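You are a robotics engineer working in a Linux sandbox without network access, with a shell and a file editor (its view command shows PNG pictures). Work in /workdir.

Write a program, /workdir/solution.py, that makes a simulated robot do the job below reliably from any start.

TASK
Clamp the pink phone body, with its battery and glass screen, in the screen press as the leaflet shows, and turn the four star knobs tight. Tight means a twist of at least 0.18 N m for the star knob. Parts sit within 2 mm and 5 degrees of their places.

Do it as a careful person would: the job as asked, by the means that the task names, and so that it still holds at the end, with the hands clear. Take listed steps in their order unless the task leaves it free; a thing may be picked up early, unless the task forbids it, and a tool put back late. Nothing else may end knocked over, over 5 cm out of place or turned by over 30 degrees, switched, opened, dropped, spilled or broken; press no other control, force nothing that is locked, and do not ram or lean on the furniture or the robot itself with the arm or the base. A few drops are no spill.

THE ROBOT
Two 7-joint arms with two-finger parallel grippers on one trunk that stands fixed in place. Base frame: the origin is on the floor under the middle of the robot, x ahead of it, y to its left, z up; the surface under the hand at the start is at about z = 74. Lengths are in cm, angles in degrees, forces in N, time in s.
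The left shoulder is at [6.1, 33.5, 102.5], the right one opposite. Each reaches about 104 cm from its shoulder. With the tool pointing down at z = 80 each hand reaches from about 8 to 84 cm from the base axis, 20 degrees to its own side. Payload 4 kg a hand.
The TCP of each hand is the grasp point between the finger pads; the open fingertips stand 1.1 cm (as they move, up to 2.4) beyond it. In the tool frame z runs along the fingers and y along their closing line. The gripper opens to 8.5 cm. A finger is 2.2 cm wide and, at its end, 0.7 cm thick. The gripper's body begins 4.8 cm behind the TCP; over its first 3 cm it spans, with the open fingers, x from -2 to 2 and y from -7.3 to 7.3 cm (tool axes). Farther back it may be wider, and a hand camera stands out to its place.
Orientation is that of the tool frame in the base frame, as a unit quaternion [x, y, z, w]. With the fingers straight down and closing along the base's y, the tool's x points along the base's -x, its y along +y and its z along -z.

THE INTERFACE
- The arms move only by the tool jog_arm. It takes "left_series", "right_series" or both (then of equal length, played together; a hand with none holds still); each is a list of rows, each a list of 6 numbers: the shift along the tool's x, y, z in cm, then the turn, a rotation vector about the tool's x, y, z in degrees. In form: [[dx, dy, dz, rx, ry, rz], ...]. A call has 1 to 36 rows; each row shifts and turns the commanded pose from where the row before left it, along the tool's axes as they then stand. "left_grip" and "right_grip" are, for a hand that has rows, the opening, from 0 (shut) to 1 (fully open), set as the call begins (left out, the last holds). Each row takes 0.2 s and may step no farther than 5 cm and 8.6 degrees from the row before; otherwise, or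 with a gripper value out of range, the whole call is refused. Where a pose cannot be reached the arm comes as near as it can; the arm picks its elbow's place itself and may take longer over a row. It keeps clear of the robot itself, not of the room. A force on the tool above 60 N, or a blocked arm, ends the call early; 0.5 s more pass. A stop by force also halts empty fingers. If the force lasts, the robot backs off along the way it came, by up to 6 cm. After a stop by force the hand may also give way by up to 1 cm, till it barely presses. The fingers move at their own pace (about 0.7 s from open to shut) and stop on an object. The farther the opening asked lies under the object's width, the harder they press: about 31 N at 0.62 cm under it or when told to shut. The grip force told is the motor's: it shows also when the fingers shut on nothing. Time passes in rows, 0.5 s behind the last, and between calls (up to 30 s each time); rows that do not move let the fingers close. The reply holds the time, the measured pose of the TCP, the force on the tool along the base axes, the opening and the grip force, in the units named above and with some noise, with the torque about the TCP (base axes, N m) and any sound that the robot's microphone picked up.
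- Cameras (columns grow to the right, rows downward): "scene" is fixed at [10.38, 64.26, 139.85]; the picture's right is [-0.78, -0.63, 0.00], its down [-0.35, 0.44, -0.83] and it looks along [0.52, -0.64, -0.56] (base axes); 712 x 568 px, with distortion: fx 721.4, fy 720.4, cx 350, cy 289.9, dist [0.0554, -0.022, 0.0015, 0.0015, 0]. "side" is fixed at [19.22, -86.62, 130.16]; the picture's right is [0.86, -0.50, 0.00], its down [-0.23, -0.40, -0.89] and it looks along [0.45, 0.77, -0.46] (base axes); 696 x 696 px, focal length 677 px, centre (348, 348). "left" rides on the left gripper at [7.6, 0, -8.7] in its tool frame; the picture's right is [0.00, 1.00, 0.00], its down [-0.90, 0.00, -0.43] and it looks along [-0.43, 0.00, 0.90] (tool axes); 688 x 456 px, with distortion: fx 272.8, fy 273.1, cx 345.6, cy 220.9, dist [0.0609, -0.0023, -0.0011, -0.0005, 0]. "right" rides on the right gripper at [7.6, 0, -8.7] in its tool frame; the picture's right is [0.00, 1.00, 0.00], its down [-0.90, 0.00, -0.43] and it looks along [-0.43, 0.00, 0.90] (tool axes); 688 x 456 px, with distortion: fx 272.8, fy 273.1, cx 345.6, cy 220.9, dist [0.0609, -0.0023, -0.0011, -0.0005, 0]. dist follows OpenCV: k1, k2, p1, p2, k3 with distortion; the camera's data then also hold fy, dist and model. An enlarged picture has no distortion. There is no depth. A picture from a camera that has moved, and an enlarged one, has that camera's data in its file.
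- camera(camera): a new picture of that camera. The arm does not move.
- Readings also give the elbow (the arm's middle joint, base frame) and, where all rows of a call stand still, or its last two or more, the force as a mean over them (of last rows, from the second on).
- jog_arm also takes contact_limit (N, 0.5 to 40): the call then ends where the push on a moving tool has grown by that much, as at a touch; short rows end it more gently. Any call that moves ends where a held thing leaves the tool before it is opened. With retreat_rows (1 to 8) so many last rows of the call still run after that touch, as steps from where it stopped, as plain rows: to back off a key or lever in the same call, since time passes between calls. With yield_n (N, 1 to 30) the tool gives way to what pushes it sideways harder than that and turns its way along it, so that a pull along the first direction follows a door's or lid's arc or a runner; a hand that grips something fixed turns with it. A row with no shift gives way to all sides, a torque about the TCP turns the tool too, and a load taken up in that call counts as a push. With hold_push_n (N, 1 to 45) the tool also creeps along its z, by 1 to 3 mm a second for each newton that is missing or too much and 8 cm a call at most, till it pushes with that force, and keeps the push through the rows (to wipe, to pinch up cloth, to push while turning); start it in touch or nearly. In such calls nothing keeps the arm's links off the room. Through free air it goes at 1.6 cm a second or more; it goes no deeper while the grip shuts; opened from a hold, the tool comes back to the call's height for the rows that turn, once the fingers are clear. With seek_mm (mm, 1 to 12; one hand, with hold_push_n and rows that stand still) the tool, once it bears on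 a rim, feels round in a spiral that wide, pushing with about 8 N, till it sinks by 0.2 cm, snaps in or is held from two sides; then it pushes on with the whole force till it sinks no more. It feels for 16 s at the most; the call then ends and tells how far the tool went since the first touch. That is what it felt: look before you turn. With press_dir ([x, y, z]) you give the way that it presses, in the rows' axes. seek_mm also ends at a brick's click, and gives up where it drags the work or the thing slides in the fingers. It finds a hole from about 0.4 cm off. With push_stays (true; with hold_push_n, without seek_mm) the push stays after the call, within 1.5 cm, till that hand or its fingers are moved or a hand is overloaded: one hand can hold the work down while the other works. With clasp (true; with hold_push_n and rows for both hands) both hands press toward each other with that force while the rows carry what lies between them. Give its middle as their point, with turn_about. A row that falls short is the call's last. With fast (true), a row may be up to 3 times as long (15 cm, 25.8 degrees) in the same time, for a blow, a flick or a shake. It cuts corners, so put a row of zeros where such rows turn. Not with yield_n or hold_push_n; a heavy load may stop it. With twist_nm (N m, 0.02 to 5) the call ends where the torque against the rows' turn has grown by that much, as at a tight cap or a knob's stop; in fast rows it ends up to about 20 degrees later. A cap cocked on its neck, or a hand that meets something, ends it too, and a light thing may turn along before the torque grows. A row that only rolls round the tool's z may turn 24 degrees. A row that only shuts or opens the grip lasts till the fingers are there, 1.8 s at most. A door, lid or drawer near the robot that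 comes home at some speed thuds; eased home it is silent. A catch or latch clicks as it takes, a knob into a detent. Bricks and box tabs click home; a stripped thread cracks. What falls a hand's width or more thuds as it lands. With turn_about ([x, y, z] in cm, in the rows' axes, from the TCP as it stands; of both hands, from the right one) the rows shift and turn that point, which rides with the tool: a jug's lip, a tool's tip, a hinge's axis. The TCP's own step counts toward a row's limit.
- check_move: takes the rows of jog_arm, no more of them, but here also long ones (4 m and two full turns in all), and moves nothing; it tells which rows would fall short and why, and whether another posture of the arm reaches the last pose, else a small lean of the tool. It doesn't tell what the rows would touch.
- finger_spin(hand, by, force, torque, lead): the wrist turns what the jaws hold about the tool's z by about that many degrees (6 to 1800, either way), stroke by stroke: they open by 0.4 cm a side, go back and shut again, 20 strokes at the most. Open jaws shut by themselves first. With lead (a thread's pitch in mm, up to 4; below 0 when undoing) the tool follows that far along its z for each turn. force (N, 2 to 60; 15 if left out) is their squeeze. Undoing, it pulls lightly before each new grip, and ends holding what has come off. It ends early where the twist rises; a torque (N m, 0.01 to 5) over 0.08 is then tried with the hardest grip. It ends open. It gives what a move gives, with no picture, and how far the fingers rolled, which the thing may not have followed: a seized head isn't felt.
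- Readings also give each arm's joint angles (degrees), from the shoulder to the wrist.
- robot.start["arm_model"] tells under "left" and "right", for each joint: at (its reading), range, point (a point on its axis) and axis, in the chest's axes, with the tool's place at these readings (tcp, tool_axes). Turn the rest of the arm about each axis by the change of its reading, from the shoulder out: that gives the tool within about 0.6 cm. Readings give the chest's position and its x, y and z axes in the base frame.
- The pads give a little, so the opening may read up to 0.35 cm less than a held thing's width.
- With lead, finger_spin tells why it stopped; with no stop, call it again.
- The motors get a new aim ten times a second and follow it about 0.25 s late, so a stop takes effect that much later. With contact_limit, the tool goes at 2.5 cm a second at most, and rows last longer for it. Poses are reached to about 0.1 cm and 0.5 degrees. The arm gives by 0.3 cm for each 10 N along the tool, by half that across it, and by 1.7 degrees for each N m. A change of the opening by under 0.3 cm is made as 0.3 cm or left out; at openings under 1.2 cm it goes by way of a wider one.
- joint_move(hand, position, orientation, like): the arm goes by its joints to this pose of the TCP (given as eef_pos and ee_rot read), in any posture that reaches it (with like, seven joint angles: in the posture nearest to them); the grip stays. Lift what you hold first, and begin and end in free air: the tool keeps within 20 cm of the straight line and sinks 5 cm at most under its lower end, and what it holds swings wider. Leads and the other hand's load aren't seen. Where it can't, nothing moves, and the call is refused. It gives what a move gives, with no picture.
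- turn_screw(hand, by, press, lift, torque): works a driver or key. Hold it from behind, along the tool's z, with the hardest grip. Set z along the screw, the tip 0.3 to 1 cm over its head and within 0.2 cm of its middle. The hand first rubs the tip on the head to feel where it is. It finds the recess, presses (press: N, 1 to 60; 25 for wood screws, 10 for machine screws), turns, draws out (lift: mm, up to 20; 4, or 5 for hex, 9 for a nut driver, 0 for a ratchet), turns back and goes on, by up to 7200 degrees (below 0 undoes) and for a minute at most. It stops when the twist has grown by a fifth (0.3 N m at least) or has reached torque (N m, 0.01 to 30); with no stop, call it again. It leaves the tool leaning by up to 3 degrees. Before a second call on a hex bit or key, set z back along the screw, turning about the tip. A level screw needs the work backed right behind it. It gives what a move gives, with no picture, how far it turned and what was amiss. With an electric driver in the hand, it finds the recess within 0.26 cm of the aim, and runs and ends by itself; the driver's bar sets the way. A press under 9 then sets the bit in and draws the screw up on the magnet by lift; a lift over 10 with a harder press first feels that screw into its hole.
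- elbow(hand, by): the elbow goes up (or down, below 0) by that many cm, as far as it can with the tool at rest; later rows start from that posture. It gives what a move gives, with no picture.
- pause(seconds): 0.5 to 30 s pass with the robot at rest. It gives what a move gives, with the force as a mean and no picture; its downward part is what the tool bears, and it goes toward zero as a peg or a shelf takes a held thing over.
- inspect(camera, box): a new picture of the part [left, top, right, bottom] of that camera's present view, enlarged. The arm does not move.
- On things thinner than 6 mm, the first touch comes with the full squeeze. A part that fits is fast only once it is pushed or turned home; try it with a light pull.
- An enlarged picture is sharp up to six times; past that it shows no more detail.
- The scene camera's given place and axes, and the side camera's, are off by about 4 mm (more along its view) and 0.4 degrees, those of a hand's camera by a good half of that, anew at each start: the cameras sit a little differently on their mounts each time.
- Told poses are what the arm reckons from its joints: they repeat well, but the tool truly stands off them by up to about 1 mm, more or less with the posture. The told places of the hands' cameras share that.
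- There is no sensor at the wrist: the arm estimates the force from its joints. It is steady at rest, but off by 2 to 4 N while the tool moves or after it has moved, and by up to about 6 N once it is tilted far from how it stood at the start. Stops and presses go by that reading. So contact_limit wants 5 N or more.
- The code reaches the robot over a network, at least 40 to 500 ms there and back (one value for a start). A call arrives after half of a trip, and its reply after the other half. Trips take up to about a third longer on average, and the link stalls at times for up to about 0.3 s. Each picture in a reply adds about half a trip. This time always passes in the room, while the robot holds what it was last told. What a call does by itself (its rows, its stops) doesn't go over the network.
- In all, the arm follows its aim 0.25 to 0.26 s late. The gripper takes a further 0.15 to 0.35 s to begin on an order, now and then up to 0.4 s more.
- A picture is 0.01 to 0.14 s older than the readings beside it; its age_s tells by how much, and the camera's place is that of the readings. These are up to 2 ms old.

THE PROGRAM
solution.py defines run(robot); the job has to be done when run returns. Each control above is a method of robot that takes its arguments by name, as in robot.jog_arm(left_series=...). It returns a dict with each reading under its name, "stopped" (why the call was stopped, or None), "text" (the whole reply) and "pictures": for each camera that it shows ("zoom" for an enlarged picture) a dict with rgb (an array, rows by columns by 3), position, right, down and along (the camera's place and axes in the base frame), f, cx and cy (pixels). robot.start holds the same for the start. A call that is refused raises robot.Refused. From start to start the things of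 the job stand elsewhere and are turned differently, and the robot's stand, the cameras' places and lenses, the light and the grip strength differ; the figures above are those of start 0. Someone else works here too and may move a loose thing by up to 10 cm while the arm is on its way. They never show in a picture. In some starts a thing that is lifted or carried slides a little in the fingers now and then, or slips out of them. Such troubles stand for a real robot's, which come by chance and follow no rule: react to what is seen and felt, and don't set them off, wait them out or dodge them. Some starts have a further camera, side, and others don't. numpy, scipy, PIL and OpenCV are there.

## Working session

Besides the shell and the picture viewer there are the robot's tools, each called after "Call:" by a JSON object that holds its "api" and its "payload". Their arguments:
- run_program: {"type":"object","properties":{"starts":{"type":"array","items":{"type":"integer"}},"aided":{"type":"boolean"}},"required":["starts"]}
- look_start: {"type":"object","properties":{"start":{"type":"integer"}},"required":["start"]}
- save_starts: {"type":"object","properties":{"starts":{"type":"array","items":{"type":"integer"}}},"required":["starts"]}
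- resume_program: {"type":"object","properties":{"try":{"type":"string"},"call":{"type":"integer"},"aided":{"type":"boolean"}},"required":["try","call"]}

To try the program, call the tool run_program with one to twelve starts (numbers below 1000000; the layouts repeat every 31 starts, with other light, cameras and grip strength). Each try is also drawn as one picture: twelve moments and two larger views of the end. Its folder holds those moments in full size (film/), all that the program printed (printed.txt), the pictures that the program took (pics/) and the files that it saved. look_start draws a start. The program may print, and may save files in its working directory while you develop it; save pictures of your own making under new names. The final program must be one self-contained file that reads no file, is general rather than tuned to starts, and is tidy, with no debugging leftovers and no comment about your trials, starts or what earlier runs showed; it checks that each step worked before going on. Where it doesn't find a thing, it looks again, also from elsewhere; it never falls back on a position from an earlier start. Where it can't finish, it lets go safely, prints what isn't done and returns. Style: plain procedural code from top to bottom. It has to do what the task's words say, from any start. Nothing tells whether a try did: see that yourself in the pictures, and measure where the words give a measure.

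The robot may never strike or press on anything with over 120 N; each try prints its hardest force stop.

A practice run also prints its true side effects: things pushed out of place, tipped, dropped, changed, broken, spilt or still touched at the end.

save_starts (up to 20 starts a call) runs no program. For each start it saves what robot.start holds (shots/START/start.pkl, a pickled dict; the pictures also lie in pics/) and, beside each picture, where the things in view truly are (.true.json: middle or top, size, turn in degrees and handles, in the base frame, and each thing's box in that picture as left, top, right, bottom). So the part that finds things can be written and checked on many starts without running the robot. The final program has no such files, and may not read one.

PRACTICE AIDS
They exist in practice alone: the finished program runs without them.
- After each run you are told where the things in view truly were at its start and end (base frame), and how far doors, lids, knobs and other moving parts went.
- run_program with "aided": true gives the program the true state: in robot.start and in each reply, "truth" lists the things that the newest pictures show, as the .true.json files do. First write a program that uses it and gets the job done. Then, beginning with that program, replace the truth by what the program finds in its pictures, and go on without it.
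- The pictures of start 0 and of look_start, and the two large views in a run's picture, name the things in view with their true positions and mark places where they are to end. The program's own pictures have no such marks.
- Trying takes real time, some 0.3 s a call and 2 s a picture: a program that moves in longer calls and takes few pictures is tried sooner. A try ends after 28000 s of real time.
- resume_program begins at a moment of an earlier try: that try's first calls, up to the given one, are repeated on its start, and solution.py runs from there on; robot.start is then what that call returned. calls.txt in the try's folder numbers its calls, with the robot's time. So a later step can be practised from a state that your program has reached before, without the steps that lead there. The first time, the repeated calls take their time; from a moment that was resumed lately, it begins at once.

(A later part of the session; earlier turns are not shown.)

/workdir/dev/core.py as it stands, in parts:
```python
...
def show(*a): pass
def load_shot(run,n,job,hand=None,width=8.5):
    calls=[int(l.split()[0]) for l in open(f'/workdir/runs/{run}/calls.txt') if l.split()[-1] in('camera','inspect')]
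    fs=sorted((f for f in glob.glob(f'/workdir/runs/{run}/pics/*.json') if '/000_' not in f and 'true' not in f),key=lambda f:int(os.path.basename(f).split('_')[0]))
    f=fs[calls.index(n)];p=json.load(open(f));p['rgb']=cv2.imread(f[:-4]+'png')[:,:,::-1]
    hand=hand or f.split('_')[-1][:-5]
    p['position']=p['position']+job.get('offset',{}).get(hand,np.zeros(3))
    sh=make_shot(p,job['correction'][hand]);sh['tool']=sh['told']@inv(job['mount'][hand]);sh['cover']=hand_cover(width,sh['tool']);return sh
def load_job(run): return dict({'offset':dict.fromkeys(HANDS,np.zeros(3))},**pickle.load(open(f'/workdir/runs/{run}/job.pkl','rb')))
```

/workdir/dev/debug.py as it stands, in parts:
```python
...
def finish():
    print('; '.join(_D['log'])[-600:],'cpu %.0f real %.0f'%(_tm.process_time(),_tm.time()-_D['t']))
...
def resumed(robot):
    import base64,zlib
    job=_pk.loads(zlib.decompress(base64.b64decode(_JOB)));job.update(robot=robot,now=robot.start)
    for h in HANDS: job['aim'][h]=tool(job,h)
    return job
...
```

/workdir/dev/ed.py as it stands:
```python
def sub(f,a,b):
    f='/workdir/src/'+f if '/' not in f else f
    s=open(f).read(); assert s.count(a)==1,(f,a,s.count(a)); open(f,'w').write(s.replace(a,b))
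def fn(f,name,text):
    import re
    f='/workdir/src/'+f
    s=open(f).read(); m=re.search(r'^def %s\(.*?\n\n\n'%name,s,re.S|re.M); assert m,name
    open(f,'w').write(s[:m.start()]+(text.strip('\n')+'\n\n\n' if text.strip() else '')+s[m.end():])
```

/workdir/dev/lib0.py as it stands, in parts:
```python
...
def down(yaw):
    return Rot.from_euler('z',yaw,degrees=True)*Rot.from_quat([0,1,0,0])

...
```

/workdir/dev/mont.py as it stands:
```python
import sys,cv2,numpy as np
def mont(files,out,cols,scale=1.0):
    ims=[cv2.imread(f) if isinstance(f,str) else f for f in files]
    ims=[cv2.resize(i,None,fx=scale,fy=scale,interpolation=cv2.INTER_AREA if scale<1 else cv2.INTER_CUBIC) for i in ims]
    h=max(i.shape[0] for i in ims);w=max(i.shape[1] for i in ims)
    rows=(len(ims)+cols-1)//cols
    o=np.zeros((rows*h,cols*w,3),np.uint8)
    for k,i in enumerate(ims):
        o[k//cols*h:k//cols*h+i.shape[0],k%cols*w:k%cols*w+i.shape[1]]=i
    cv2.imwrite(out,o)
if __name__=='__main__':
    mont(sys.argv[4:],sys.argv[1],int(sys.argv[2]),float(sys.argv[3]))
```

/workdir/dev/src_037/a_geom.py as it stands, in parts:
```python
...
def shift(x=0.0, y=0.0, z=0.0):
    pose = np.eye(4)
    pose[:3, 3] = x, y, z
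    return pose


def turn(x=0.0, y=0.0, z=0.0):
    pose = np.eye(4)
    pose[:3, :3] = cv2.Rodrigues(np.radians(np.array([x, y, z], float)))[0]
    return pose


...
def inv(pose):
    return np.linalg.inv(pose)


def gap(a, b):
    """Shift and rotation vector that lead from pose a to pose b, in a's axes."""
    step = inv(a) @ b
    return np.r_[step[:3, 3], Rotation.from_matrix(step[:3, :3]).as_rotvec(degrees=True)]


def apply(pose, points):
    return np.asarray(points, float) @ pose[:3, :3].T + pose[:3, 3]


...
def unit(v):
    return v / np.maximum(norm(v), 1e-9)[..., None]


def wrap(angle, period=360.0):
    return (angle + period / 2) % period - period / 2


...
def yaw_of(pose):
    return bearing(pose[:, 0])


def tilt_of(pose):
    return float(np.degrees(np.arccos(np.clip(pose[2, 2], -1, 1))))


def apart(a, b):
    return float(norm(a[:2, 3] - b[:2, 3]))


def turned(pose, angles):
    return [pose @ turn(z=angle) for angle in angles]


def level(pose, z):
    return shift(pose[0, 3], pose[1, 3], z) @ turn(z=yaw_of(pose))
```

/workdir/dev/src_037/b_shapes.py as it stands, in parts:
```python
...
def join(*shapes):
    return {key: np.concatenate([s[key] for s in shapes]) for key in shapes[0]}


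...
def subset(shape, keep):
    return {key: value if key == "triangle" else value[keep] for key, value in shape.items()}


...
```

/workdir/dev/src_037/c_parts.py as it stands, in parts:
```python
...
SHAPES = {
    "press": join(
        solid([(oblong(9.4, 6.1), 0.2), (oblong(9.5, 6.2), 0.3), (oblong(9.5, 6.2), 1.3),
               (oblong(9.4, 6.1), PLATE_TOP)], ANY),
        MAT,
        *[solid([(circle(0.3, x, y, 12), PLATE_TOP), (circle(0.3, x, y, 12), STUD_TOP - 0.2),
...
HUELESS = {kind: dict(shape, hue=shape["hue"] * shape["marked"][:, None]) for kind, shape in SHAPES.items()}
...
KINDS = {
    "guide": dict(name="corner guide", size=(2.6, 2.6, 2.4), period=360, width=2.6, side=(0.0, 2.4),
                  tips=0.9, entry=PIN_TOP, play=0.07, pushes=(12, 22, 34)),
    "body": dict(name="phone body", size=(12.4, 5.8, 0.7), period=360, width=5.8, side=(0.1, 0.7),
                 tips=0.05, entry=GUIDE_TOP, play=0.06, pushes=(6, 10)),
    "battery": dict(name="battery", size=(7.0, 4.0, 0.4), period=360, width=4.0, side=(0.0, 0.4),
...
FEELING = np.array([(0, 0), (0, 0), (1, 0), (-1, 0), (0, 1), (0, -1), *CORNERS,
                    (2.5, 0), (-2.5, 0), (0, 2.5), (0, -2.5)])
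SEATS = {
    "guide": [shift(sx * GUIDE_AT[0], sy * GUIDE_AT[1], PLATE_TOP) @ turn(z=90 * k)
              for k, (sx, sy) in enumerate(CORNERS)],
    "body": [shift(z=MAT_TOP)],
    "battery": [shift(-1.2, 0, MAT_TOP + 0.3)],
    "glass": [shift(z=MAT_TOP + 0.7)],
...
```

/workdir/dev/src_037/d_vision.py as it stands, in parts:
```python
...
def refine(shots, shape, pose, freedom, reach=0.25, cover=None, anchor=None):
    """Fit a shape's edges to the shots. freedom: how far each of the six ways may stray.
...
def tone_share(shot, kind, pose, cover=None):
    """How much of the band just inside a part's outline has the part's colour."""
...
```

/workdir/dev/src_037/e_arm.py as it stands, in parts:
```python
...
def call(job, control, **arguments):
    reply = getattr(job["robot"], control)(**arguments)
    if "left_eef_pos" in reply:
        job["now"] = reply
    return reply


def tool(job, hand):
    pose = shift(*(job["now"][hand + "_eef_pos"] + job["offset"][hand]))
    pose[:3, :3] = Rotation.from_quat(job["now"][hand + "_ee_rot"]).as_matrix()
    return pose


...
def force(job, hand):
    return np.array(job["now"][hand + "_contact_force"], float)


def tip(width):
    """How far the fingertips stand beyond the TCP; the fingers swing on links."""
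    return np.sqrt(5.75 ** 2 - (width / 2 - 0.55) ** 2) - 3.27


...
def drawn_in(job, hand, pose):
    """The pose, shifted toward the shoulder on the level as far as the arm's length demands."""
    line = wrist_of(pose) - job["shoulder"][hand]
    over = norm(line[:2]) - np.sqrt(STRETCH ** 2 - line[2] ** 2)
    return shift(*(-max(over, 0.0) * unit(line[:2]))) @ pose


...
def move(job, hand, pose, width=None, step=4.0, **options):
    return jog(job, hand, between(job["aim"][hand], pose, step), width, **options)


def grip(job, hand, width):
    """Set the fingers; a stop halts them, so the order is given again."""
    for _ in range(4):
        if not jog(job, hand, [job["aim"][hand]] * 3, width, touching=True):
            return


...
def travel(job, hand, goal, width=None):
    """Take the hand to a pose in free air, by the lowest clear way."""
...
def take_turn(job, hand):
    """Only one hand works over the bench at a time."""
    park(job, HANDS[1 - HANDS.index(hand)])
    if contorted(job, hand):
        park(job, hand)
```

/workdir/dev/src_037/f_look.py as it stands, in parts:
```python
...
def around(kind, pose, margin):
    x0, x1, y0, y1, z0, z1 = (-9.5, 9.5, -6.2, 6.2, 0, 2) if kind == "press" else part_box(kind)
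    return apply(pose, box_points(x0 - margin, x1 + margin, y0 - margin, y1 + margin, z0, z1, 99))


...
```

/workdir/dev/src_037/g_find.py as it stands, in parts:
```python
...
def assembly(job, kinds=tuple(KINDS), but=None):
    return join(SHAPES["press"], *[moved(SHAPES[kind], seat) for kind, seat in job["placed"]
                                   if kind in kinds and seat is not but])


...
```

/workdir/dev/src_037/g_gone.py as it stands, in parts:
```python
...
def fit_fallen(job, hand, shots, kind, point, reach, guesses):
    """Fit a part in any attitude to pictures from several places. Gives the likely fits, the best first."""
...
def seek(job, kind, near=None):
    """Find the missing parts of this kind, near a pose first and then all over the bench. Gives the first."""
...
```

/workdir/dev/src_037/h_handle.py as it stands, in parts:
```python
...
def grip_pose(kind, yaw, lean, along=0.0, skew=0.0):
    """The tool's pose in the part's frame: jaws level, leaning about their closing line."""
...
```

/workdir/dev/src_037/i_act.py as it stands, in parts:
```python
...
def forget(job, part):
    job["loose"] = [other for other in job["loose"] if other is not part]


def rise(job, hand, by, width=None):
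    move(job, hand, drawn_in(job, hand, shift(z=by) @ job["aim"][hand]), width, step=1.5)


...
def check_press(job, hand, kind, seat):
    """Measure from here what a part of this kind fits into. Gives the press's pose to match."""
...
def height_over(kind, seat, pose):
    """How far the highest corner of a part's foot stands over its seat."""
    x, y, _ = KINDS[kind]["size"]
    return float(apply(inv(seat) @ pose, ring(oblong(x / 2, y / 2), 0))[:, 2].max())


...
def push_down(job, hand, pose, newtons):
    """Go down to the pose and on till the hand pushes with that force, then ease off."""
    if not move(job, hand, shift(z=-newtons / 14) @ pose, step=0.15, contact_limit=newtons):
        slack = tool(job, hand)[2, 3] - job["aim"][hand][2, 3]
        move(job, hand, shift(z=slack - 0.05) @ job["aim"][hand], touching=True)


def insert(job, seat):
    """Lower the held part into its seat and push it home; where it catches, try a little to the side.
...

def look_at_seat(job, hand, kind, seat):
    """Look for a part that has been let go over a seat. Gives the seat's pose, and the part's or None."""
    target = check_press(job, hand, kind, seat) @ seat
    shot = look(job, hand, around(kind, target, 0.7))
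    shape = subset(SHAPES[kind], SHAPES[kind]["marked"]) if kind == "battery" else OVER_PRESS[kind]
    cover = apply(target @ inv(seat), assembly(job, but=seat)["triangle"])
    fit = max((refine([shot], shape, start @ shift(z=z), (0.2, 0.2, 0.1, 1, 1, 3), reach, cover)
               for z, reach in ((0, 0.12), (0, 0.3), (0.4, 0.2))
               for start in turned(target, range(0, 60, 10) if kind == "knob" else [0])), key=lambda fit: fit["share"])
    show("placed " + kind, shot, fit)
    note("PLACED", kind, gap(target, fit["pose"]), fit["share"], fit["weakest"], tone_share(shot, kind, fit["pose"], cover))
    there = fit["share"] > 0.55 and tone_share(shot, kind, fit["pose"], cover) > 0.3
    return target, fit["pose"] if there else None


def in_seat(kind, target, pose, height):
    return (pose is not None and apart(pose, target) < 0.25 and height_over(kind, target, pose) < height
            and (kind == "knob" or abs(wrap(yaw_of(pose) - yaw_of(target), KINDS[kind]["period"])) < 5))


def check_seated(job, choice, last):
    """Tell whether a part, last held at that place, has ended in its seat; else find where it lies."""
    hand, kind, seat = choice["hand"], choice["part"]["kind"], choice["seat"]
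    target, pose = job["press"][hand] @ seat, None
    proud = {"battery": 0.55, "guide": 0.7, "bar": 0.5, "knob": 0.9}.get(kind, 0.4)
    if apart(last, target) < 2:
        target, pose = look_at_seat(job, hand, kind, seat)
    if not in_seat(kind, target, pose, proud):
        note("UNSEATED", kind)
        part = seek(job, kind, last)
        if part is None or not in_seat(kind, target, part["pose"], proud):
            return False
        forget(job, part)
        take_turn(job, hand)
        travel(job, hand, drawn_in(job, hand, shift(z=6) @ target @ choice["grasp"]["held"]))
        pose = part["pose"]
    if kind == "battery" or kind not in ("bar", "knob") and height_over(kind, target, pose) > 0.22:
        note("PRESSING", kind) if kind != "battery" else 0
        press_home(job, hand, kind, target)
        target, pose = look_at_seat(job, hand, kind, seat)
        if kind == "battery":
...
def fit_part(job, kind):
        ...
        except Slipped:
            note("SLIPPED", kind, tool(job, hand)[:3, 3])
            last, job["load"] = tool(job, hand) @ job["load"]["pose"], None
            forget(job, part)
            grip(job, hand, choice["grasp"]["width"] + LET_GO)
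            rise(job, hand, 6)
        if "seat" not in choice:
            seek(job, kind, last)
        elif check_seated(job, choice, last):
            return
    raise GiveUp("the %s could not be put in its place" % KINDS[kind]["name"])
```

```bash
cd /workdir && cat dev/ed.py && grep -n "in_seat\|press_home\|tamp(\|check_seated\|look_at_seat\|HUELESS\|OVER_PRESS" src/*.py | grep -v "^src/i_act" ; cat src/k_knobs.py src/y_begin.py src/z_run.py; sed -n 1,100p src/a_geom.py
```

```text
def sub(f,a,b):
    f='/workdir/src/'+f if '/' not in f else f
    s=open(f).read(); assert s.count(a)==1,(f,a,s.count(a)); open(f,'w').write(s.replace(a,b))
def fn(f,name,text):
    import re
    f='/workdir/src/'+f
    s=open(f).read(); m=re.search(r'^def %s\(.*?\n\n\n'%name,s,re.S|re.M); assert m,name
    open(f,'w').write(s[:m.start()]+(text.strip('\n')+'\n\n\n' if text.strip() else '')+s[m.end():])
src/c_parts.py:53:HUELESS = {kind: dict(shape, hue=shape["hue"] * shape["marked"][:, None]) for kind, shape in SHAPES.items()}
src/c_parts.py:54:OVER_PRESS = dict(SHAPES, battery=HUELESS["battery"], glass=HUELESS["glass"])
src/d_vision.py:232:def stamp(image, points, weights):
src/d_vision.py:256:        outline = (stamp(view["cos"], stencil["point"], weights * (ty * ty - tx * tx))
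src/d_vision.py:257:                   + stamp(view["sin"], stencil["point"], weights * -2 * tx * ty))
src/d_vision.py:259:        scores.append(outline * stamp(colour, band, np.tile(weights / 2, 2)))
src/g_gone.py:124:    fits = [refine(shots, OVER_PRESS[kind], start, (1, 1, 1, 10, 10, 10), 0.25, cover) for start in starts + guesses]
# ---------------------------------------------------------------- the star knobs

PITCH, FIRST_THREAD = 0.1, 0.58  # the thread takes a knob at this height over its bar
PULL_UP, FIRM = 45.0, 25.0  # the stroke and the squeeze (N) for tightening
TIGHT, STIFFNESS = 0.18, 0.008  # N m, and N m for each degree of a seated knob
GIVE = 1.7  # degrees that the arm yields for each N m


def stud_of(seat):
    return tuple(seat[:2, 3].round(1))


def swing(job, hand, axis, degrees, sink=0.0):
    """Turn the hand clockwise round an upright axis, sinking by that much on the way."""
    grasp = inv(axis) @ job["aim"][hand]
    rolling = norm(grasp[:2, 2:]).max() < 1e-6
    count = int(np.ceil(abs(degrees) / (20 if rolling else 8)))
    poses = [axis @ shift(z=-sink * t) @ turn(z=-degrees * t) @ grasp for t in np.arange(1, count + 1) / count]
    return jog(job, hand, poses, touching=True, twist_nm=0.9)


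def start_knob(job, seat, lean):
    """Set the held knob on its stud and turn it, till the thread holds against a light pull."""
    hand = job["load"]["hand"]
    first, last = sweep(job, hand, seat, lean)
    for offset in KINDS["knob"]["play"] * FEELING:
        target = line_up(job, seat, offset)
        move(job, hand, carrying(job, target @ shift(z=FIRST_THREAD - 0.25)), step=0.1, touching=True)
        swing(job, hand, target, first - last, PITCH * (first - last) / 360)
        low = shift(z=tool(job, hand)[2, 3] - job["aim"][hand][2, 3]) @ job["aim"][hand]
        move(job, hand, shift(z=0.35) @ low, step=0.15, touching=True)
        note("  pulled", gap(target, tool(job, hand) @ job["load"]["pose"])[:3], tool(job, hand)[2, 3] - low[2, 3], force(job, hand))
        if tool(job, hand)[2, 3] - low[2, 3] < 0.17:
            move(job, hand, low, touching=True)
            job["turned"][stud_of(seat)] = first - last
            return
        note("RETRY", "knob")
        rise(job, hand, 1.2)
    raise Awkward


def reach_knob(job, seat):
    """Bring an open hand round a knob, ready for a stroke. Gives the hand, the knob's axis and the stroke."""
    arcs = {(hand, lean): sweep(job, hand, seat, lean) for hand in HANDS for lean in (0, 10, 20, 30)}
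    hand, lean = max(arcs, key=lambda way: arcs[way][0] - arcs[way][1] - 3 * way[1]
                     - apart(job["aim"][way[0]], job["press"][way[0]]))
    first, last = arcs[hand, lean]
    grasp = turn(z=first) @ shift(z=0.1) @ grip_pose("knob", 0, lean)
    take_turn(job, hand)
    for _ in range(4):
        travel(job, hand, job["press"][hand] @ shift(*seat[:3, 3]) @ shift(z=3.5) @ grasp, KNOB_OPEN)
        axis = check_press(job, hand, "knob", seat) @ shift(*seat[:3, 3])
        settle(job, hand, shift(z=2.3) @ axis @ grasp, (0.6, 0.3, 0))
        if not move(job, hand, axis @ grasp, step=0.4, contact_limit=10):
            return hand, axis, first - last
        note("BUMPED", "knob")
        rise(job, hand, 4)
    raise GiveUp("the fingers do not get round a star knob")


def run_down(job, seat, height):
    """Spin a knob down its stud till it stands that high over its bar."""
    hand, axis, stroke = reach_knob(job, seat)
    left = 360 * (FIRST_THREAD - height) / PITCH - job["turned"].get(stud_of(seat), 0.0)
    job["turned"][stud_of(seat)] = 360 * (FIRST_THREAD - height) / PITCH
    count = int(np.ceil(left / stroke))
    for k in range(count):
        grip(job, hand, KINDS["knob"]["width"] - 0.6)
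        stopped = swing(job, hand, axis, left / count, 0.12)
        grip(job, hand, KNOB_OPEN)
        if stopped:
            note("STOPPED", "run down")
            rise(job, hand, 4)
            hand, axis, _ = reach_knob(job, seat)
        elif k < count - 1:
            swing(job, hand, axis, -left / count, -0.12)
    rise(job, hand, 4)


def knob_angle(job, hand, axis):
    shot = look(job, hand, around("knob", axis, 0.6))
    fit = search(shot, SHAPES["knob"], turned(axis, range(0, 60, 6)), 0.3, (0.2, 0.2, 0.2, 0.3, 0.3, 5), step=0.1)
    show("knob", shot, fit)
    note("  knob", gap(axis, fit["pose"]), fit["share"])
    return yaw_of(fit["pose"])


def feel_twist(job, hand, axis, degrees):
    """Swing in short steps. Gives the mean twist against the hand, from its torque and from its lag."""
    twists = []
    for _ in range(5):
        swing(job, hand, axis, degrees / 5)
        lever = (tool(job, hand)[:3, 3] - axis[:3, 3]) / 100
        twists += [job["now"][hand + "_ft_torque"][2] + np.cross(lever, force(job, hand))[2],
                   gap(axis, tool(job, hand) @ inv(job["aim"][hand]) @ axis)[5] / GIVE]
    note("  twists", np.array(twists[::2]), np.array(twists[1::2]))
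    return float(np.mean(twists))


def pull_up(job, seat, strokes):
    """Turn a knob with a firm grip till the fingers slide round it. Gives its turn and the last twist."""
    hand, axis, _ = reach_knob(job, seat)
    total = 0.0
    for _ in range(strokes):
        before = knob_angle(job, hand, axis)
        for under in (0.36, 0.7, 1.1):
            grip(job, hand, KINDS["knob"]["width"] - under)
            if job["now"][hand + "_finger_force"] > FIRM:
                break
        twist = feel_twist(job, hand, axis, PULL_UP)
        note("  squeeze", job["now"][hand + "_finger_force"], opening(job, hand))
        grip(job, hand, KNOB_OPEN)
        twist -= feel_twist(job, hand, axis, -PULL_UP)
        followed = wrap(before - knob_angle(job, hand, axis) - PULL_UP / 2, 60) + PULL_UP / 2
        total += followed
        note("  pulled up", seat[:2, 3], followed, twist)
        if followed < PULL_UP / 3:
            break
    rise(job, hand, 4)
    return total, twist


def tighten(job):
    """Bring the knobs down evenly, so that the bars stay level, and pull them up crosswise till none yields."""
    seats = SEATS["knob"]
    for height in (0.17, 0.015):
        for seat in seats:
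            run_down(job, seat, height)
    for strokes in (1, 1, 2, 2, 3, 4, 6, 6):
        mark(job)
        turns, twists = np.array([pull_up(job, seat, strokes) for seat in seats]).T
        note("ROUND", turns.round(), twists)
        # Turning one knob takes load off the others.
        if twists.min() - STIFFNESS * turns.max() >= TIGHT:
            return
    raise GiveUp("a twist of %.2f N m was not felt on every star knob" % TIGHT)


# ---------------------------------------------------------------- the job

def begin(robot):
    """The record of all that is known about the robot and the bench."""
    job = {"robot": robot, "now": robot.start, "load": None, "caution": 1.0,
           "aim": {}, "doubt": dict.fromkeys(HANDS, 1.0), "offset": dict.fromkeys(HANDS, np.zeros(3)),
           "shoulder": {}, "lens": {}, "mount": {}, "correction": {},
           "press": {}, "leaflet": None, "racks": {}, "views": [], "glimpses": [],
           "loose": [], "placed": [], "misses": [], "turned": {}, "phone shift": np.zeros(2)}
    chest = shift(*robot.start["chest position"])
    chest[:3, :3] = np.array(robot.start["chest axes"], float).T
    for hand in HANDS:
        shot = make_shot(call(job, "camera", camera=hand)["pictures"][hand])
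        job["aim"][hand] = tool(job, hand)
        job["shoulder"][hand] = apply(chest, [6.0, 33.0 if hand == "left" else -33.0, 0])
        job["lens"][hand] = {key: shot[key] for key in ("f", "centre", "dist", "size")}
        job["mount"][hand] = inv(tool(job, hand)) @ shot["told"]
        job["correction"][hand] = np.eye(4)
    return job


def clear_hands(job):
    """Put down what is still held, and take both hands away."""
    try:
        if job["load"]:
            put_aside(job)
    except GiveUp:
        hand = job["load"]["hand"]
        job["load"] = None
        move(job, hand, shift(z=-12) @ job["aim"][hand], step=0.4, contact_limit=6)
        let_go(job, hand)
    except Slipped:
        job["load"] = None
    for hand in HANDS:
        park(job, hand)


def run(robot):
    job = begin(robot)
    try:
        find_press(job)
        find_leaflet(job)
        survey(job, KINDS)
        for kind in KINDS:
            while free_seats(job, kind):
                fit_part(job, kind)
        tighten(job)
        print("Done: the phone is clamped and the four star knobs are tight.")
    except (GiveUp, ValueError, robot.Refused) as reason:
        left = [KINDS[kind]["name"] for kind in KINDS if free_seats(job, kind)]
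        print("Not finished: %s. Still to do: %s." % (reason, ", ".join(left + ["tightening the star knobs"])))
    mark(job, "job.pkl")
    clear_hands(job)
    note("END")
"""Assemble the phone in the screen press and tighten its four star knobs.

The order is the leaflet's: corner guides, phone body, battery, glass screen,
foam pad, pressure plate, cross bars, star knobs. Each part is found by fitting
its edges to the hand cameras' pictures, measured again in the fingers, lowered
by touch and looked at in its seat. One that has slipped or been moved is looked
for and fetched anew.

Lengths are in cm and angles in degrees. A pose is a 4 x 4 matrix. A part's
own frame has its origin in the middle of its foot, with z upward.
"""
from functools import lru_cache
from itertools import product

import cv2
import numpy as np
from scipy.optimize import least_squares
from scipy.spatial.transform import Rotation


class GiveUp(Exception):
    """The job cannot be carried on."""


class Awkward(Exception):
    """The part cannot be put in its place with the grip that it is held in."""


class Slipped(Exception):
    """The hand has lost the part that it held."""


# ---------------------------------------------------------------- poses

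def shift(x=0.0, y=0.0, z=0.0):
    pose = np.eye(4)
    pose[:3, 3] = x, y, z
    return pose


def turn(x=0.0, y=0.0, z=0.0):
    pose = np.eye(4)
    pose[:3, :3] = cv2.Rodrigues(np.radians(np.array([x, y, z], float)))[0]
    return pose


def nudge(six):
    return shift(*six[:3]) @ turn(*six[3:6])


def inv(pose):
    return np.linalg.inv(pose)


def gap(a, b):
    """Shift and rotation vector that lead from pose a to pose b, in a's axes."""
    step = inv(a) @ b
    return np.r_[step[:3, 3], Rotation.from_matrix(step[:3, :3]).as_rotvec(degrees=True)]


def apply(pose, points):
    return np.asarray(points, float) @ pose[:3, :3].T + pose[:3, 3]


def norm(v):
    return np.linalg.norm(v, axis=-1)


def unit(v):
    return v / np.maximum(norm(v), 1e-9)[..., None]


def wrap(angle, period=360.0):
    return (angle + period / 2) % period - period / 2


def bearing(v):
    return float(np.degrees(np.arctan2(v[1], v[0])))


def yaw_of(pose):
    return bearing(pose[:, 0])


def tilt_of(pose):
    return float(np.degrees(np.arccos(np.clip(pose[2, 2], -1, 1))))


def apart(a, b):
    return float(norm(a[:2, 3] - b[:2, 3]))


def turned(pose, angles):
    return [pose @ turn(z=angle) for angle in angles]


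def level(pose, z):
    return shift(pose[0, 3], pose[1, 3], z) @ turn(z=yaw_of(pose))
```

```bash
cd /workdir && python - <<'E'
import sys; sys.path.insert(0,'dev')
from ed import *
sub('c_parts.py','''OVER_PRESS = dict(''','''# The ends of its labels tell best how far along the battery lies.
LABEL_ENDS = SHAPES["battery"]["marked"] & (abs(SHAPES["battery"]["tangent"][:, 1]) > 0.7)
HUELESS["battery"]["length"] = SHAPES["battery"]["length"] * np.where(LABEL_ENDS, 4, 1)
OVER_PRESS = dict(''')
fn('i_act.py','tamp','''
def tamp(job, hand, point, width, newtons, draw=None):
    """Press on a point with the fingertips, and move it if a motion is given. Gives how far over it they rest."""
    pose = job["aim"][hand]
    tips = apply(pose, [(x, 0, tip(width)) for x in (-1.1, 0, 1.1)])
    goal = shift(*(point - np.r_[tips[1, :2], tips[:, 2].min()])) @ pose
    travel(job, hand, shift(z=max(pose[2, 3] - goal[2, 3], 1.0)) @ goal)
    move(job, hand, shift(z=0.9) @ goal, step=1.0)
    push_down(job, hand, goal, newtons)
    if draw is not None:
        move(job, hand, draw @ job["aim"][hand], step=0.15, touching=True, hold_push_n=newtons)
        note("DRAWN", gap(goal, tool(job, hand)), force(job, hand))
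        job["aim"][hand], job["doubt"][hand] = tool(job, hand), 4.0
    height = tool(job, hand)[2, 3] - goal[2, 3]
    note("  tamped", newtons, height)
    rise(job, hand, 1)
    return height
''')
fn('i_act.py','press_home','''
def press_home(job, hand, kind, target, pose):
    """Press a part down into its seat, in the middle and toward both ends. Tells whether it went down.

    A battery that rides on the rim of its bay is first drawn off it.
    """
    top, width = KINDS[kind]["size"][2], 0.0 if kind == "guide" else 1.6
    points = {"guide": [(0.45, 0.45)], "body": [(4.2, 0), (-5.4, 0)]}.get(kind, [(0, 0), (-1.6, 0), (1.6, 0)])
    grip(job, hand, width)
    if kind == "battery" and apart(pose, target) > 0.12:
        tamp(job, hand, apply(pose, (0, 0, top)), width, 7, level(target, 0) @ inv(level(pose, 0)))
    for newtons in (15, 25, 36) if kind in ("battery", "guide") else (6,):
        height = max([tamp(job, hand, apply(target, (x, y, top)), width, newtons) for x, y in points][-2:])
        if height < 0.07:
            break
    rise(job, hand, 6, 6.0)
    return height < 0.15
''')
fn('i_act.py','look_at_seat','''
def look_at_seat(job, hand, kind, seat):
    """Look for a part that has been let go over a seat. Gives the seat's pose, and the part's or None."""
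    target = check_press(job, hand, kind, seat) @ seat
    shot, shape = look(job, hand, around(kind, target, 0.7)), OVER_PRESS[kind]
    cover = apply(target @ inv(seat), assembly(job, but=seat)["triangle"])
    starts = [(start @ shift(z=z), reach) for z, reach in ((0, 0.12), (0, 0.3), (0.4, 0.2))
              for start in turned(target, range(0, 60, 10) if kind == "knob" else [0])]
    if kind == "battery":
        shape = subset(shape, shape["marked"])
        starts += [(target @ shift(0.3 * x, 0.3 * y, 0.2) @ turn(6 * y, -3.5 * x), 0.25) for x, y in FEELING[2:6]]
    fit = max((refine([shot], shape, start, (0.2, 0.2, 0.1, 1, 1, 3), reach, cover) for start, reach in starts),
              key=lambda fit: fit["share"])
    show("placed " + kind, shot, fit)
    note("PLACED", kind, gap(target, fit["pose"]), fit["share"], fit["weakest"], tone_share(shot, kind, fit["pose"], cover))
    there = fit["share"] > 0.55 and tone_share(shot, kind, fit["pose"], cover) > 0.3
    return target, fit["pose"] if there else None
''')
E
cat > dev/b2.py <<'E'
exec(open('/workdir/dev/core.py').read())
import re
from multiprocessing import Pool
def one(run):
    global look,note
    L=open(f'runs/{run}/log.txt').read().split('\n');out=[]
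    job=load_job(run);job['load']=None
    job['placed']=[p for p in job['placed'] if p[0] in('guide','body')]
    def note(*a):
        if a[0]=='PLACED': out.append(str(a[2].round(2))+' %.2f'%a[3])
    for l in L:
        m=re.match(r'\[(\d+) .*PLAN battery (\w+) \[([^\]]*)\]',l)
        if m: hand=m[2]
        m=re.match(r'\[(\d+) .*PLACED battery',l)
        if m:
            shots=[load_shot(run,int(m[1])+k,job,hand,5.0) for k in(-1,0)]
            look=lambda *a: shots.pop(0)
            look_at_seat(job,hand,'battery',SEATS['battery'][0])
    return run+' '+' | '.join(out)
runs=sorted(os.path.basename(r) for r in glob.glob('runs/037*'))
for r in Pool(2).imap(one,runs): print(r)
E
python dev/b2.py
```

```text
037_start110 [-0.01  0.02  0.32 -0.56 -0.03  0.14] 0.94 | [-0.03  0.03 -0.06 -0.53  0.06  0.16] 0.94
037_start111 [ 0.01  0.01  0.24  0.23 -0.49 -0.08] 0.93 | [ 0.03  0.05 -0.1   0.5   0.01  0.19] 0.93
037_start112 [ 0.01  0.03  0.26  0.13 -0.31  0.03] 0.93 | [ 0.02  0.05 -0.07  0.5  -0.    0.17] 0.93
037_start113 [-0.04  0.01  0.26  0.44 -0.41 -0.01] 0.94 | [ 0.01  0.06 -0.09  0.46 -0.12  0.18] 0.94
037_start114 [-0.06 -0.05  0.31 -0.09 -0.16 -0.01] 0.92 | [-0.02 -0.03 -0.06  0.4   0.04  0.02] 0.92
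037_start115 [ 0.05 -0.01  0.24  0.47 -0.44 -0.01] 0.93 | [ 0.02  0.05 -0.08  0.44 -0.03  0.44] 0.93
037_start116 [-0.01  0.02  0.14 -0.03  0.25  0.41] 0.92 | [ 0.02  0.06 -0.09  0.5  -0.03  0.18] 0.92
037_start117 [ 0.05 -0.03  0.26  0.32 -0.44  0.41] 0.92 | [ 0.01  0.06 -0.09  0.39 -0.01  0.2 ] 0.92
037_start118 [ 0.21 -0.04  0.13  0.23 -3.5   0.22] 0.83 | [ 0.09 -0.    0.04 -3.56 -0.66  1.15] 0.65
037_start119 [-0.02  0.01  0.12 -0.53  0.25  0.18] 0.93 | [ 0.02  0.06 -0.09  0.62  0.13  0.15] 0.93
037_start124 [ 0.02 -0.01  0.24  0.36 -0.45  0.07] 0.92 | [ 0.01  0.05 -0.09  0.27 -0.06  0.3 ] 0.92
037_start125 [0.01 0.02 0.12 0.09 0.07 0.44] 0.93 | [ 0.04  0.06 -0.07  0.39  0.02  0.19] 0.93
```

```bash
cd /workdir && python - <<'E'
import sys; sys.path.insert(0,'dev')
from ed import *
sub('i_act.py','''    there = fit["share"] > 0.55 and tone_share(shot, kind, fit["pose"], cover) > 0.3''','''    there = fit["share"] > (0.72 if kind == "battery" else 0.55) and tone_share(shot, kind, fit["pose"], cover) > 0.3''')
fn('i_act.py','in_seat','''
def in_seat(kind, target, pose, reach, height):
    return (pose is not None and apart(pose, target) < reach and height_over(kind, target, pose) < height
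            and (kind == "knob" or abs(wrap(yaw_of(pose) - yaw_of(target), KINDS[kind]["period"])) < 5))


def find_at_seat(job, choice, last, reach, height):
    """Find a part that was last at that place. Gives its seat's pose, and its own unless it lies farther off."""
    hand, kind, seat = choice["hand"], choice["part"]["kind"], choice["seat"]
    target, pose = job["press"][hand] @ seat, None
    if apart(last, target) < 2:
        target, pose = look_at_seat(job, hand, kind, seat)
    if in_seat(kind, target, pose, reach, height):
        return target, pose
    note("UNSEATED", kind)
    part = seek(job, kind, last)
    if part is None or part.get("face down") or not in_seat(kind, target, part["pose"], reach, max(height, 0.3)):
        return target, None
    forget(job, part)
    take_turn(job, hand)
    travel(job, hand, drawn_in(job, hand, shift(z=6) @ target @ choice["grasp"]["held"]))
    return target, part["pose"]


def bed_battery(job, choice, last):
    """Work the battery into its bay. Tells whether it is then felt and seen to lie there."""
    hand, seat, felt = choice["hand"], choice["seat"], False
    for _ in range(4):
        target, pose = find_at_seat(job, choice, last, 2, 0.9)
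        if pose is None:
            return False
        if felt and apart(pose, target) < 0.25:
            job["phone shift"] = np.clip((target - check_press(job, hand, "body", seat) @ seat)[:2, 3], -0.1, 0.1)
            note("  phone shift", job["phone shift"])
            return True
        felt, last = press_home(job, hand, "battery", target, pose), target
    seek(job, "battery", last)
    return False
''')
fn('i_act.py','check_seated','''
def check_seated(job, choice, last):
    """Tell whether a part, last held at that place, has ended in its seat; else find where it lies."""
    kind = choice["part"]["kind"]
    if kind == "battery":
        return bed_battery(job, choice, last)
    target, pose = find_at_seat(job, choice, last, 0.25, {"guide": 0.7, "bar": 0.5, "knob": 0.9}.get(kind, 0.4))
    if pose is not None and kind not in ("bar", "knob") and height_over(kind, target, pose) > 0.22:
        note("PRESSING", kind)
        press_home(job, choice["hand"], kind, target, pose)
        target, pose = find_at_seat(job, choice, target, 0.25, 0.25)
    return pose is not None
''')
sub('i_act.py','''        elif check_seated(job, choice, last):
            return
''','''        elif check_seated(job, choice, last):
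            job["placed"].append((kind, choice["seat"] @ shift(z=0.5) if kind == "knob" else choice["seat"]))
            return
''')
E
cat > dev/xb.py <<'E'

def run(robot):
    job=resumed(robot)
    hand='left';seat=SEATS['battery'][0]
    part=[p for p in job['loose'] if p['kind']=='battery'][0];forget(job,part)
    def tr(tag):
        r=call(job,'camera',camera='left')
        print(tag,[(t['centre'],t['yaw'],t['tilt']) for t in r['truth'] if 'batt' in str(t.get('name')) or 'body' in str(t.get('name'))])
    global tamp
    _t=tamp
    def tamp(*a):
        h=_t(*a);tr('%s %.2f'%(a[4],h));return h
    tr('start')
    print(check_seated(job,{'hand':hand,'seat':seat,'part':part,'grasp':{'held':grip_pose('battery',180,0)}},job['press'][hand]@seat))
    finish()
E
python dev/build.py runs/037_start118/job_0194.pkl dev/xb.py
```

```text
(no output)
```

Call:
{"api": "resume_program", "payload": {"try": "037_start118", "call": 216, "aided": true}}

```text
start 118: the program ran to its end; ended at 304 s after 30 calls; force stops 0; side effects: none; picture: runs/039_start118/film.png
truly, at the start (base frame, cm): corner guide middle [73.6, -7.1, 75.2], turned -67.0 degrees; corner guide middle [75.6, -33.7, 75.2], turned 140.0 degrees; corner guide middle [72.8, -13.0, 75.2], turned -75.0 degrees; corner guide middle [49.6, -31.9, 75.2], turned 41.0 degrees; pink phone body middle [42.9, 19.0, 75.3], turned -28.0 degrees; slim battery middle [38.7, 11.1, 75.2], turned -28.0 degrees; glass screen middle [67.2, 22.1, 75.1], turned -18.0 degrees; foam pad middle [64.3, 13.6, 75.3], turned -18.0 degrees; pressure plate middle [66.8, -25.2, 74.5], turned -89.0 degrees; cross bar middle [89.3, -36.3, 74.5], turned 29.0 degrees; cross bar middle [56.6, -32.4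, 74.5], turned 160.0 degrees; star knob middle [67.7, -44.2, 75.0], turned 34.0 degrees; star knob middle [46.1, -40.2, 75.0], turned 43.0 degrees; star knob middle [55.9, -20.4, 75.0], turned -90.0 degrees; star knob middle [41.1, -15.1, 75.0], turned 17.0 degrees; parts rest middle [40.8, 15.1, 74.5], turned -118.0 degrees
truly, at the end (base frame, cm): corner guide middle [57.9, 1.0, 76.6], turned 90.0 degrees; corner guide middle [57.9, -11.0, 76.6], turned 180.0 degrees; corner guide middle [63.2, -11.0, 76.6], turned -90.0 degrees; corner guide middle [63.2, 0.9, 76.6], turned 0.0 degrees; pink phone body middle [60.6, -5.1, 75.9], turned -90.0 degrees; slim battery middle [60.6, -3.9, 76.1], turned -90.0 degrees; glass screen middle [67.2, 22.1, 75.1], turned -18.0 degrees; foam pad middle [64.3, 13.6, 75.3], turned -18.0 degrees; pressure plate middle [66.8, -25.2, 74.5], turned -89.0 degrees; cross bar middle [89.3, -36.3, 74.5], turned 29.0 degrees; cross bar middle [56.6, -32.4, 74.5], turned 160.0 degrees; star knob middle [67.7, -44.2, 75.0], turned 34.0 degrees; star knob middle [46.1, -40.2, 75.0], turned 43.0 degrees; star knob middle [55.9, -20.4, 75.0], turned -90.0 degrees; star knob middle [41.1, -15.1, 75.0], turned 17.0 degrees; press base middle [60.5, -5.0, 76.9], turned -90.0 degrees
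start [([60.5, -5.1, 75.9], -90.0, 0), ([60.5, -4.1, 76.3], -90.0, 4)]
7 0.09 [([60.5, -5.1, 75.9], -90.0, 0), ([60.6, -4.1, 76.3], -90.0, 4)]
15 0.17 [([60.6, -5.1, 75.9], -90.0, 0), ([60.6, -4.0, 76.2], -90.0, 3)]
15 0.04 [([60.6, -5.1, 75.9], -90.0, 0), ([60.6, -4.0, 76.1], -90.0, 1)]
15 -0.05 [([60.6, -5.1, 75.9], -90.0, 0), ([60.6, -3.9, 76.1], -90.0, 0)]
True
[8 280s] DRAWN [-0.09 -0.05 -0.08  0.25  0.24  0.16] [-1.1 -2.5  5.1] cpu 1 real 57
```

```bash
cd /workdir && dev/lg 039_start118 0 200 | grep -v "stopped in row"
```

```text
[2] press [0.09 0.04 0 0.01 0.14 0.03] 0.78 0.63 58.84
[3] PLACED battery [0.21 -0.04 0.14 0.21 -3.52 0.23] 0.83 0.83 0.52
[8] DRAWN [-0.09 -0.05 -0.08 0.25 0.24 0.16] [-1.1 -2.5 5.1]
[8] tamped 7 0.09
[13] tamped 15 0.17
[18] tamped 15 0.04
[24] tamped 15 -0.05
[28] press [0.06 0.05 0 0.02 0.14 -0.04] 0.79 0.54 57.82
[29] PLACED battery [0.03 0.04 -0.08 0.34 -0.04 0.31] 0.91 0.92 0.54
[30] press [0.04 0 0.01 -0.12 0.41 -0.05] 0.77 0.76 149.13
[30] phone shift [0.06 -0.03]
```

```bash
cd /workdir && python - <<'E'
import sys; sys.path.insert(0,'dev')
from ed import *
sub('i_act.py','''        tamp(job, hand, apply(pose, (0, 0, top)), width, 7, level(target, 0) @ inv(level(pose, 0)))
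''','''        draw = shift(*(0.15 * unit((target - pose)[:2, 3]))) @ level(target, 0) @ inv(level(pose, 0))
        tamp(job, hand, apply(pose, (0, 0, top)), width, 7, draw)
''')
E
python dev/build.py runs/037_start118/job_0194.pkl dev/xb.py
```

```text
(no output)
```

Call:
{"api": "resume_program", "payload": {"try": "037_start118", "call": 256, "aided": true}}

```text
start 118: the program ran to its end; ended at 411 s after 44 calls; force stops 0; side effects: none; picture: runs/040_start118/film.png
truly, at the start (base frame, cm): corner guide middle [73.6, -7.1, 75.2], turned -67.0 degrees; corner guide middle [75.6, -33.7, 75.2], turned 140.0 degrees; corner guide middle [72.8, -13.0, 75.2], turned -75.0 degrees; corner guide middle [49.6, -31.9, 75.2], turned 41.0 degrees; pink phone body middle [42.9, 19.0, 75.3], turned -28.0 degrees; slim battery middle [38.7, 11.1, 75.2], turned -28.0 degrees; glass screen middle [67.2, 22.1, 75.1], turned -18.0 degrees; foam pad middle [64.3, 13.6, 75.3], turned -18.0 degrees; pressure plate middle [66.8, -25.2, 74.5], turned -89.0 degrees; cross bar middle [89.3, -36.3, 74.5], turned 29.0 degrees; cross bar middle [56.6, -32.4, 74.5], turned 160.0 degrees; star knob middle [67.7, -44.2, 75.0], turned 34.0 degrees; star knob middle [46.1, -40.2, 75.0], turned 43.0 degrees; star knob middle [55.9, -20.4, 75.0], turned -90.0 degrees; star knob middle [41.1, -15.1, 75.0], turned 17.0 degrees; parts rest middle [40.8, 15.1, 74.5], turned -118.0 degrees
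truly, at the end (base frame, cm): corner guide middle [57.9, 1.0, 76.6], turned 90.0 degrees; corner guide middle [57.9, -11.0, 76.6], turned 180.0 degrees; corner guide middle [63.2, -11.0, 76.6], turned -90.0 degrees; corner guide middle [63.2, 1.0, 76.6], turned 0.0 degrees; pink phone body middle [60.6, -5.0, 75.9], turned -90.0 degrees; slim battery middle [60.6, -3.8, 76.1], turned -90.0 degrees; glass screen middle [67.2, 22.1, 75.1], turned -18.0 degrees; foam pad middle [64.3, 13.6, 75.3], turned -18.0 degrees; pressure plate middle [66.8, -25.2, 74.5], turned -89.0 degrees; cross bar middle [89.3, -36.3, 74.5], turned 29.0 degrees; cross bar middle [56.6, -32.4, 74.5], turned 160.0 degrees; star knob middle [67.7, -44.2, 75.0], turned 34.0 degrees; star knob middle [46.1, -40.2, 75.0], turned 43.0 degrees; star knob middle [55.9, -20.4, 75.0], turned -90.0 degrees; star knob middle [41.1, -15.1, 75.0], turned 17.0 degrees; press base middle [60.5, -5.0, 76.9], turned -90.0 degrees
start [([60.6, -5.1, 75.9], -90.0, 0), ([60.6, -5.2, 76.3], -89.0, 4)]
7 -0.19 [([60.6, -4.9, 75.9], -90.0, 0), ([60.6, -3.8, 76.1], -90.0, 1)]
15 -0.05 [([60.6, -4.9, 75.9], -90.0, 0), ([60.6, -3.8, 76.1], -90.0, 0)]
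15 -0.04 [([60.6, -4.9, 75.9], -90.0, 0), ([60.6, -3.8, 76.1], -90.0, 0)]
15 -0.03 [([60.6, -5.0, 75.9], -90.0, 0), ([60.6, -3.8, 76.1], -90.0, 0)]
True
[3 0s] UNSEATED battery; [23 389s] DRAWN [-1.39 -0.05  0.19  0.33  0.12  1.02] [ 0.9 -3.9  3.9] cpu 11 real 232
```

```bash
cd /workdir && dev/lg 040_start118 0 200 | grep -v "stopped in row"
```

```text
[2] press [0.07 0.09 0 0.03 0.1 -0.] 0.75 0.59 56.54
[3] PLACED battery [0.11 0.01 0.05 -3.43 -0.62 1.18] 0.65 0.66 0.59
[3] UNSEATED battery
[16] fallen battery [60.64 -5.25 76.1] 4 -89 0.77 0.84 0.53 [-0.1 0.1 0.2 10.8 0.2 1.5]
[23] DRAWN [-1.39 -0.05 0.19 0.33 0.12 1.02] [0.9 -3.9 3.9]
[23] tamped 7 -0.19
[28] tamped 15 -0.05
[33] tamped 15 -0.04
[38] tamped 15 -0.03
[42] press [-0.06 0.09 0 0.02 0.17 0.02] 0.8 0.61 57.99
[43] PLACED battery [0.03 0.04 -0.09 0.32 -0.11 0.21] 0.92 0.92 0.56
[44] press [0.04 -0.02 0.01 -0.09 0.34 -0.05] 0.76 0.75 147.47
[44] phone shift [0.1 0.09]
```

```bash
cd /workdir && cat > dev/b3.py <<'E'
exec(open('/workdir/dev/core.py').read())
from multiprocessing import Pool
def one(f):
    job=pickle.load(open(f,'rb'));hand,kind,point,reach=job['seek']
    if kind!='battery' or reach>3 or len(job['shots'])<2: return None
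    shots=[]
    for s in job['shots']:
        rgb=cv2.imdecode(s['rgb'],1).astype(np.float32) if s['rgb'].ndim<3 else s['rgb'].astype(np.float32)
        shots.append(dict(s,rgb=rgb,gx=cv2.Sobel(rgb,cv2.CV_32F,1,0)/8,gy=cv2.Sobel(rgb,cv2.CV_32F,0,1)/8))
    out=[]
    for w in(1,4):
        HUELESS['battery']['length']=SHAPES['battery']['length']*np.where(LABEL_ENDS,w,1)
        fs=fit_fallen(job,hand,shots,kind,point,reach,[])
        ok=[f for f in fs if f['share']>.58 and f['share']+2*f['ends']>1.52 and f['weakest']>.2]
        g=(ok or fs or [None])[0]
        out.append('none' if g is None else '%s %s t%d y%d %.2f %.2f %.2f'%('OK' if ok else '--',g['pose'][:3,3].round(1),tilt_of(g['pose']),yaw_of(g['pose']),g['share'],g['ends'],g['weakest']))
    return f[5:]+' '+' | '.join(out)
for r in Pool(2).imap(one,sorted(glob.glob('runs/0[23]*/loc_*.pkl'))):
    if r: print(r)
E
time timeout 560 python dev/b3.py 2>&1 | tail -50
```

```text
real	9m20.015s
user	0m0.578s
sys	0m0.054s
```

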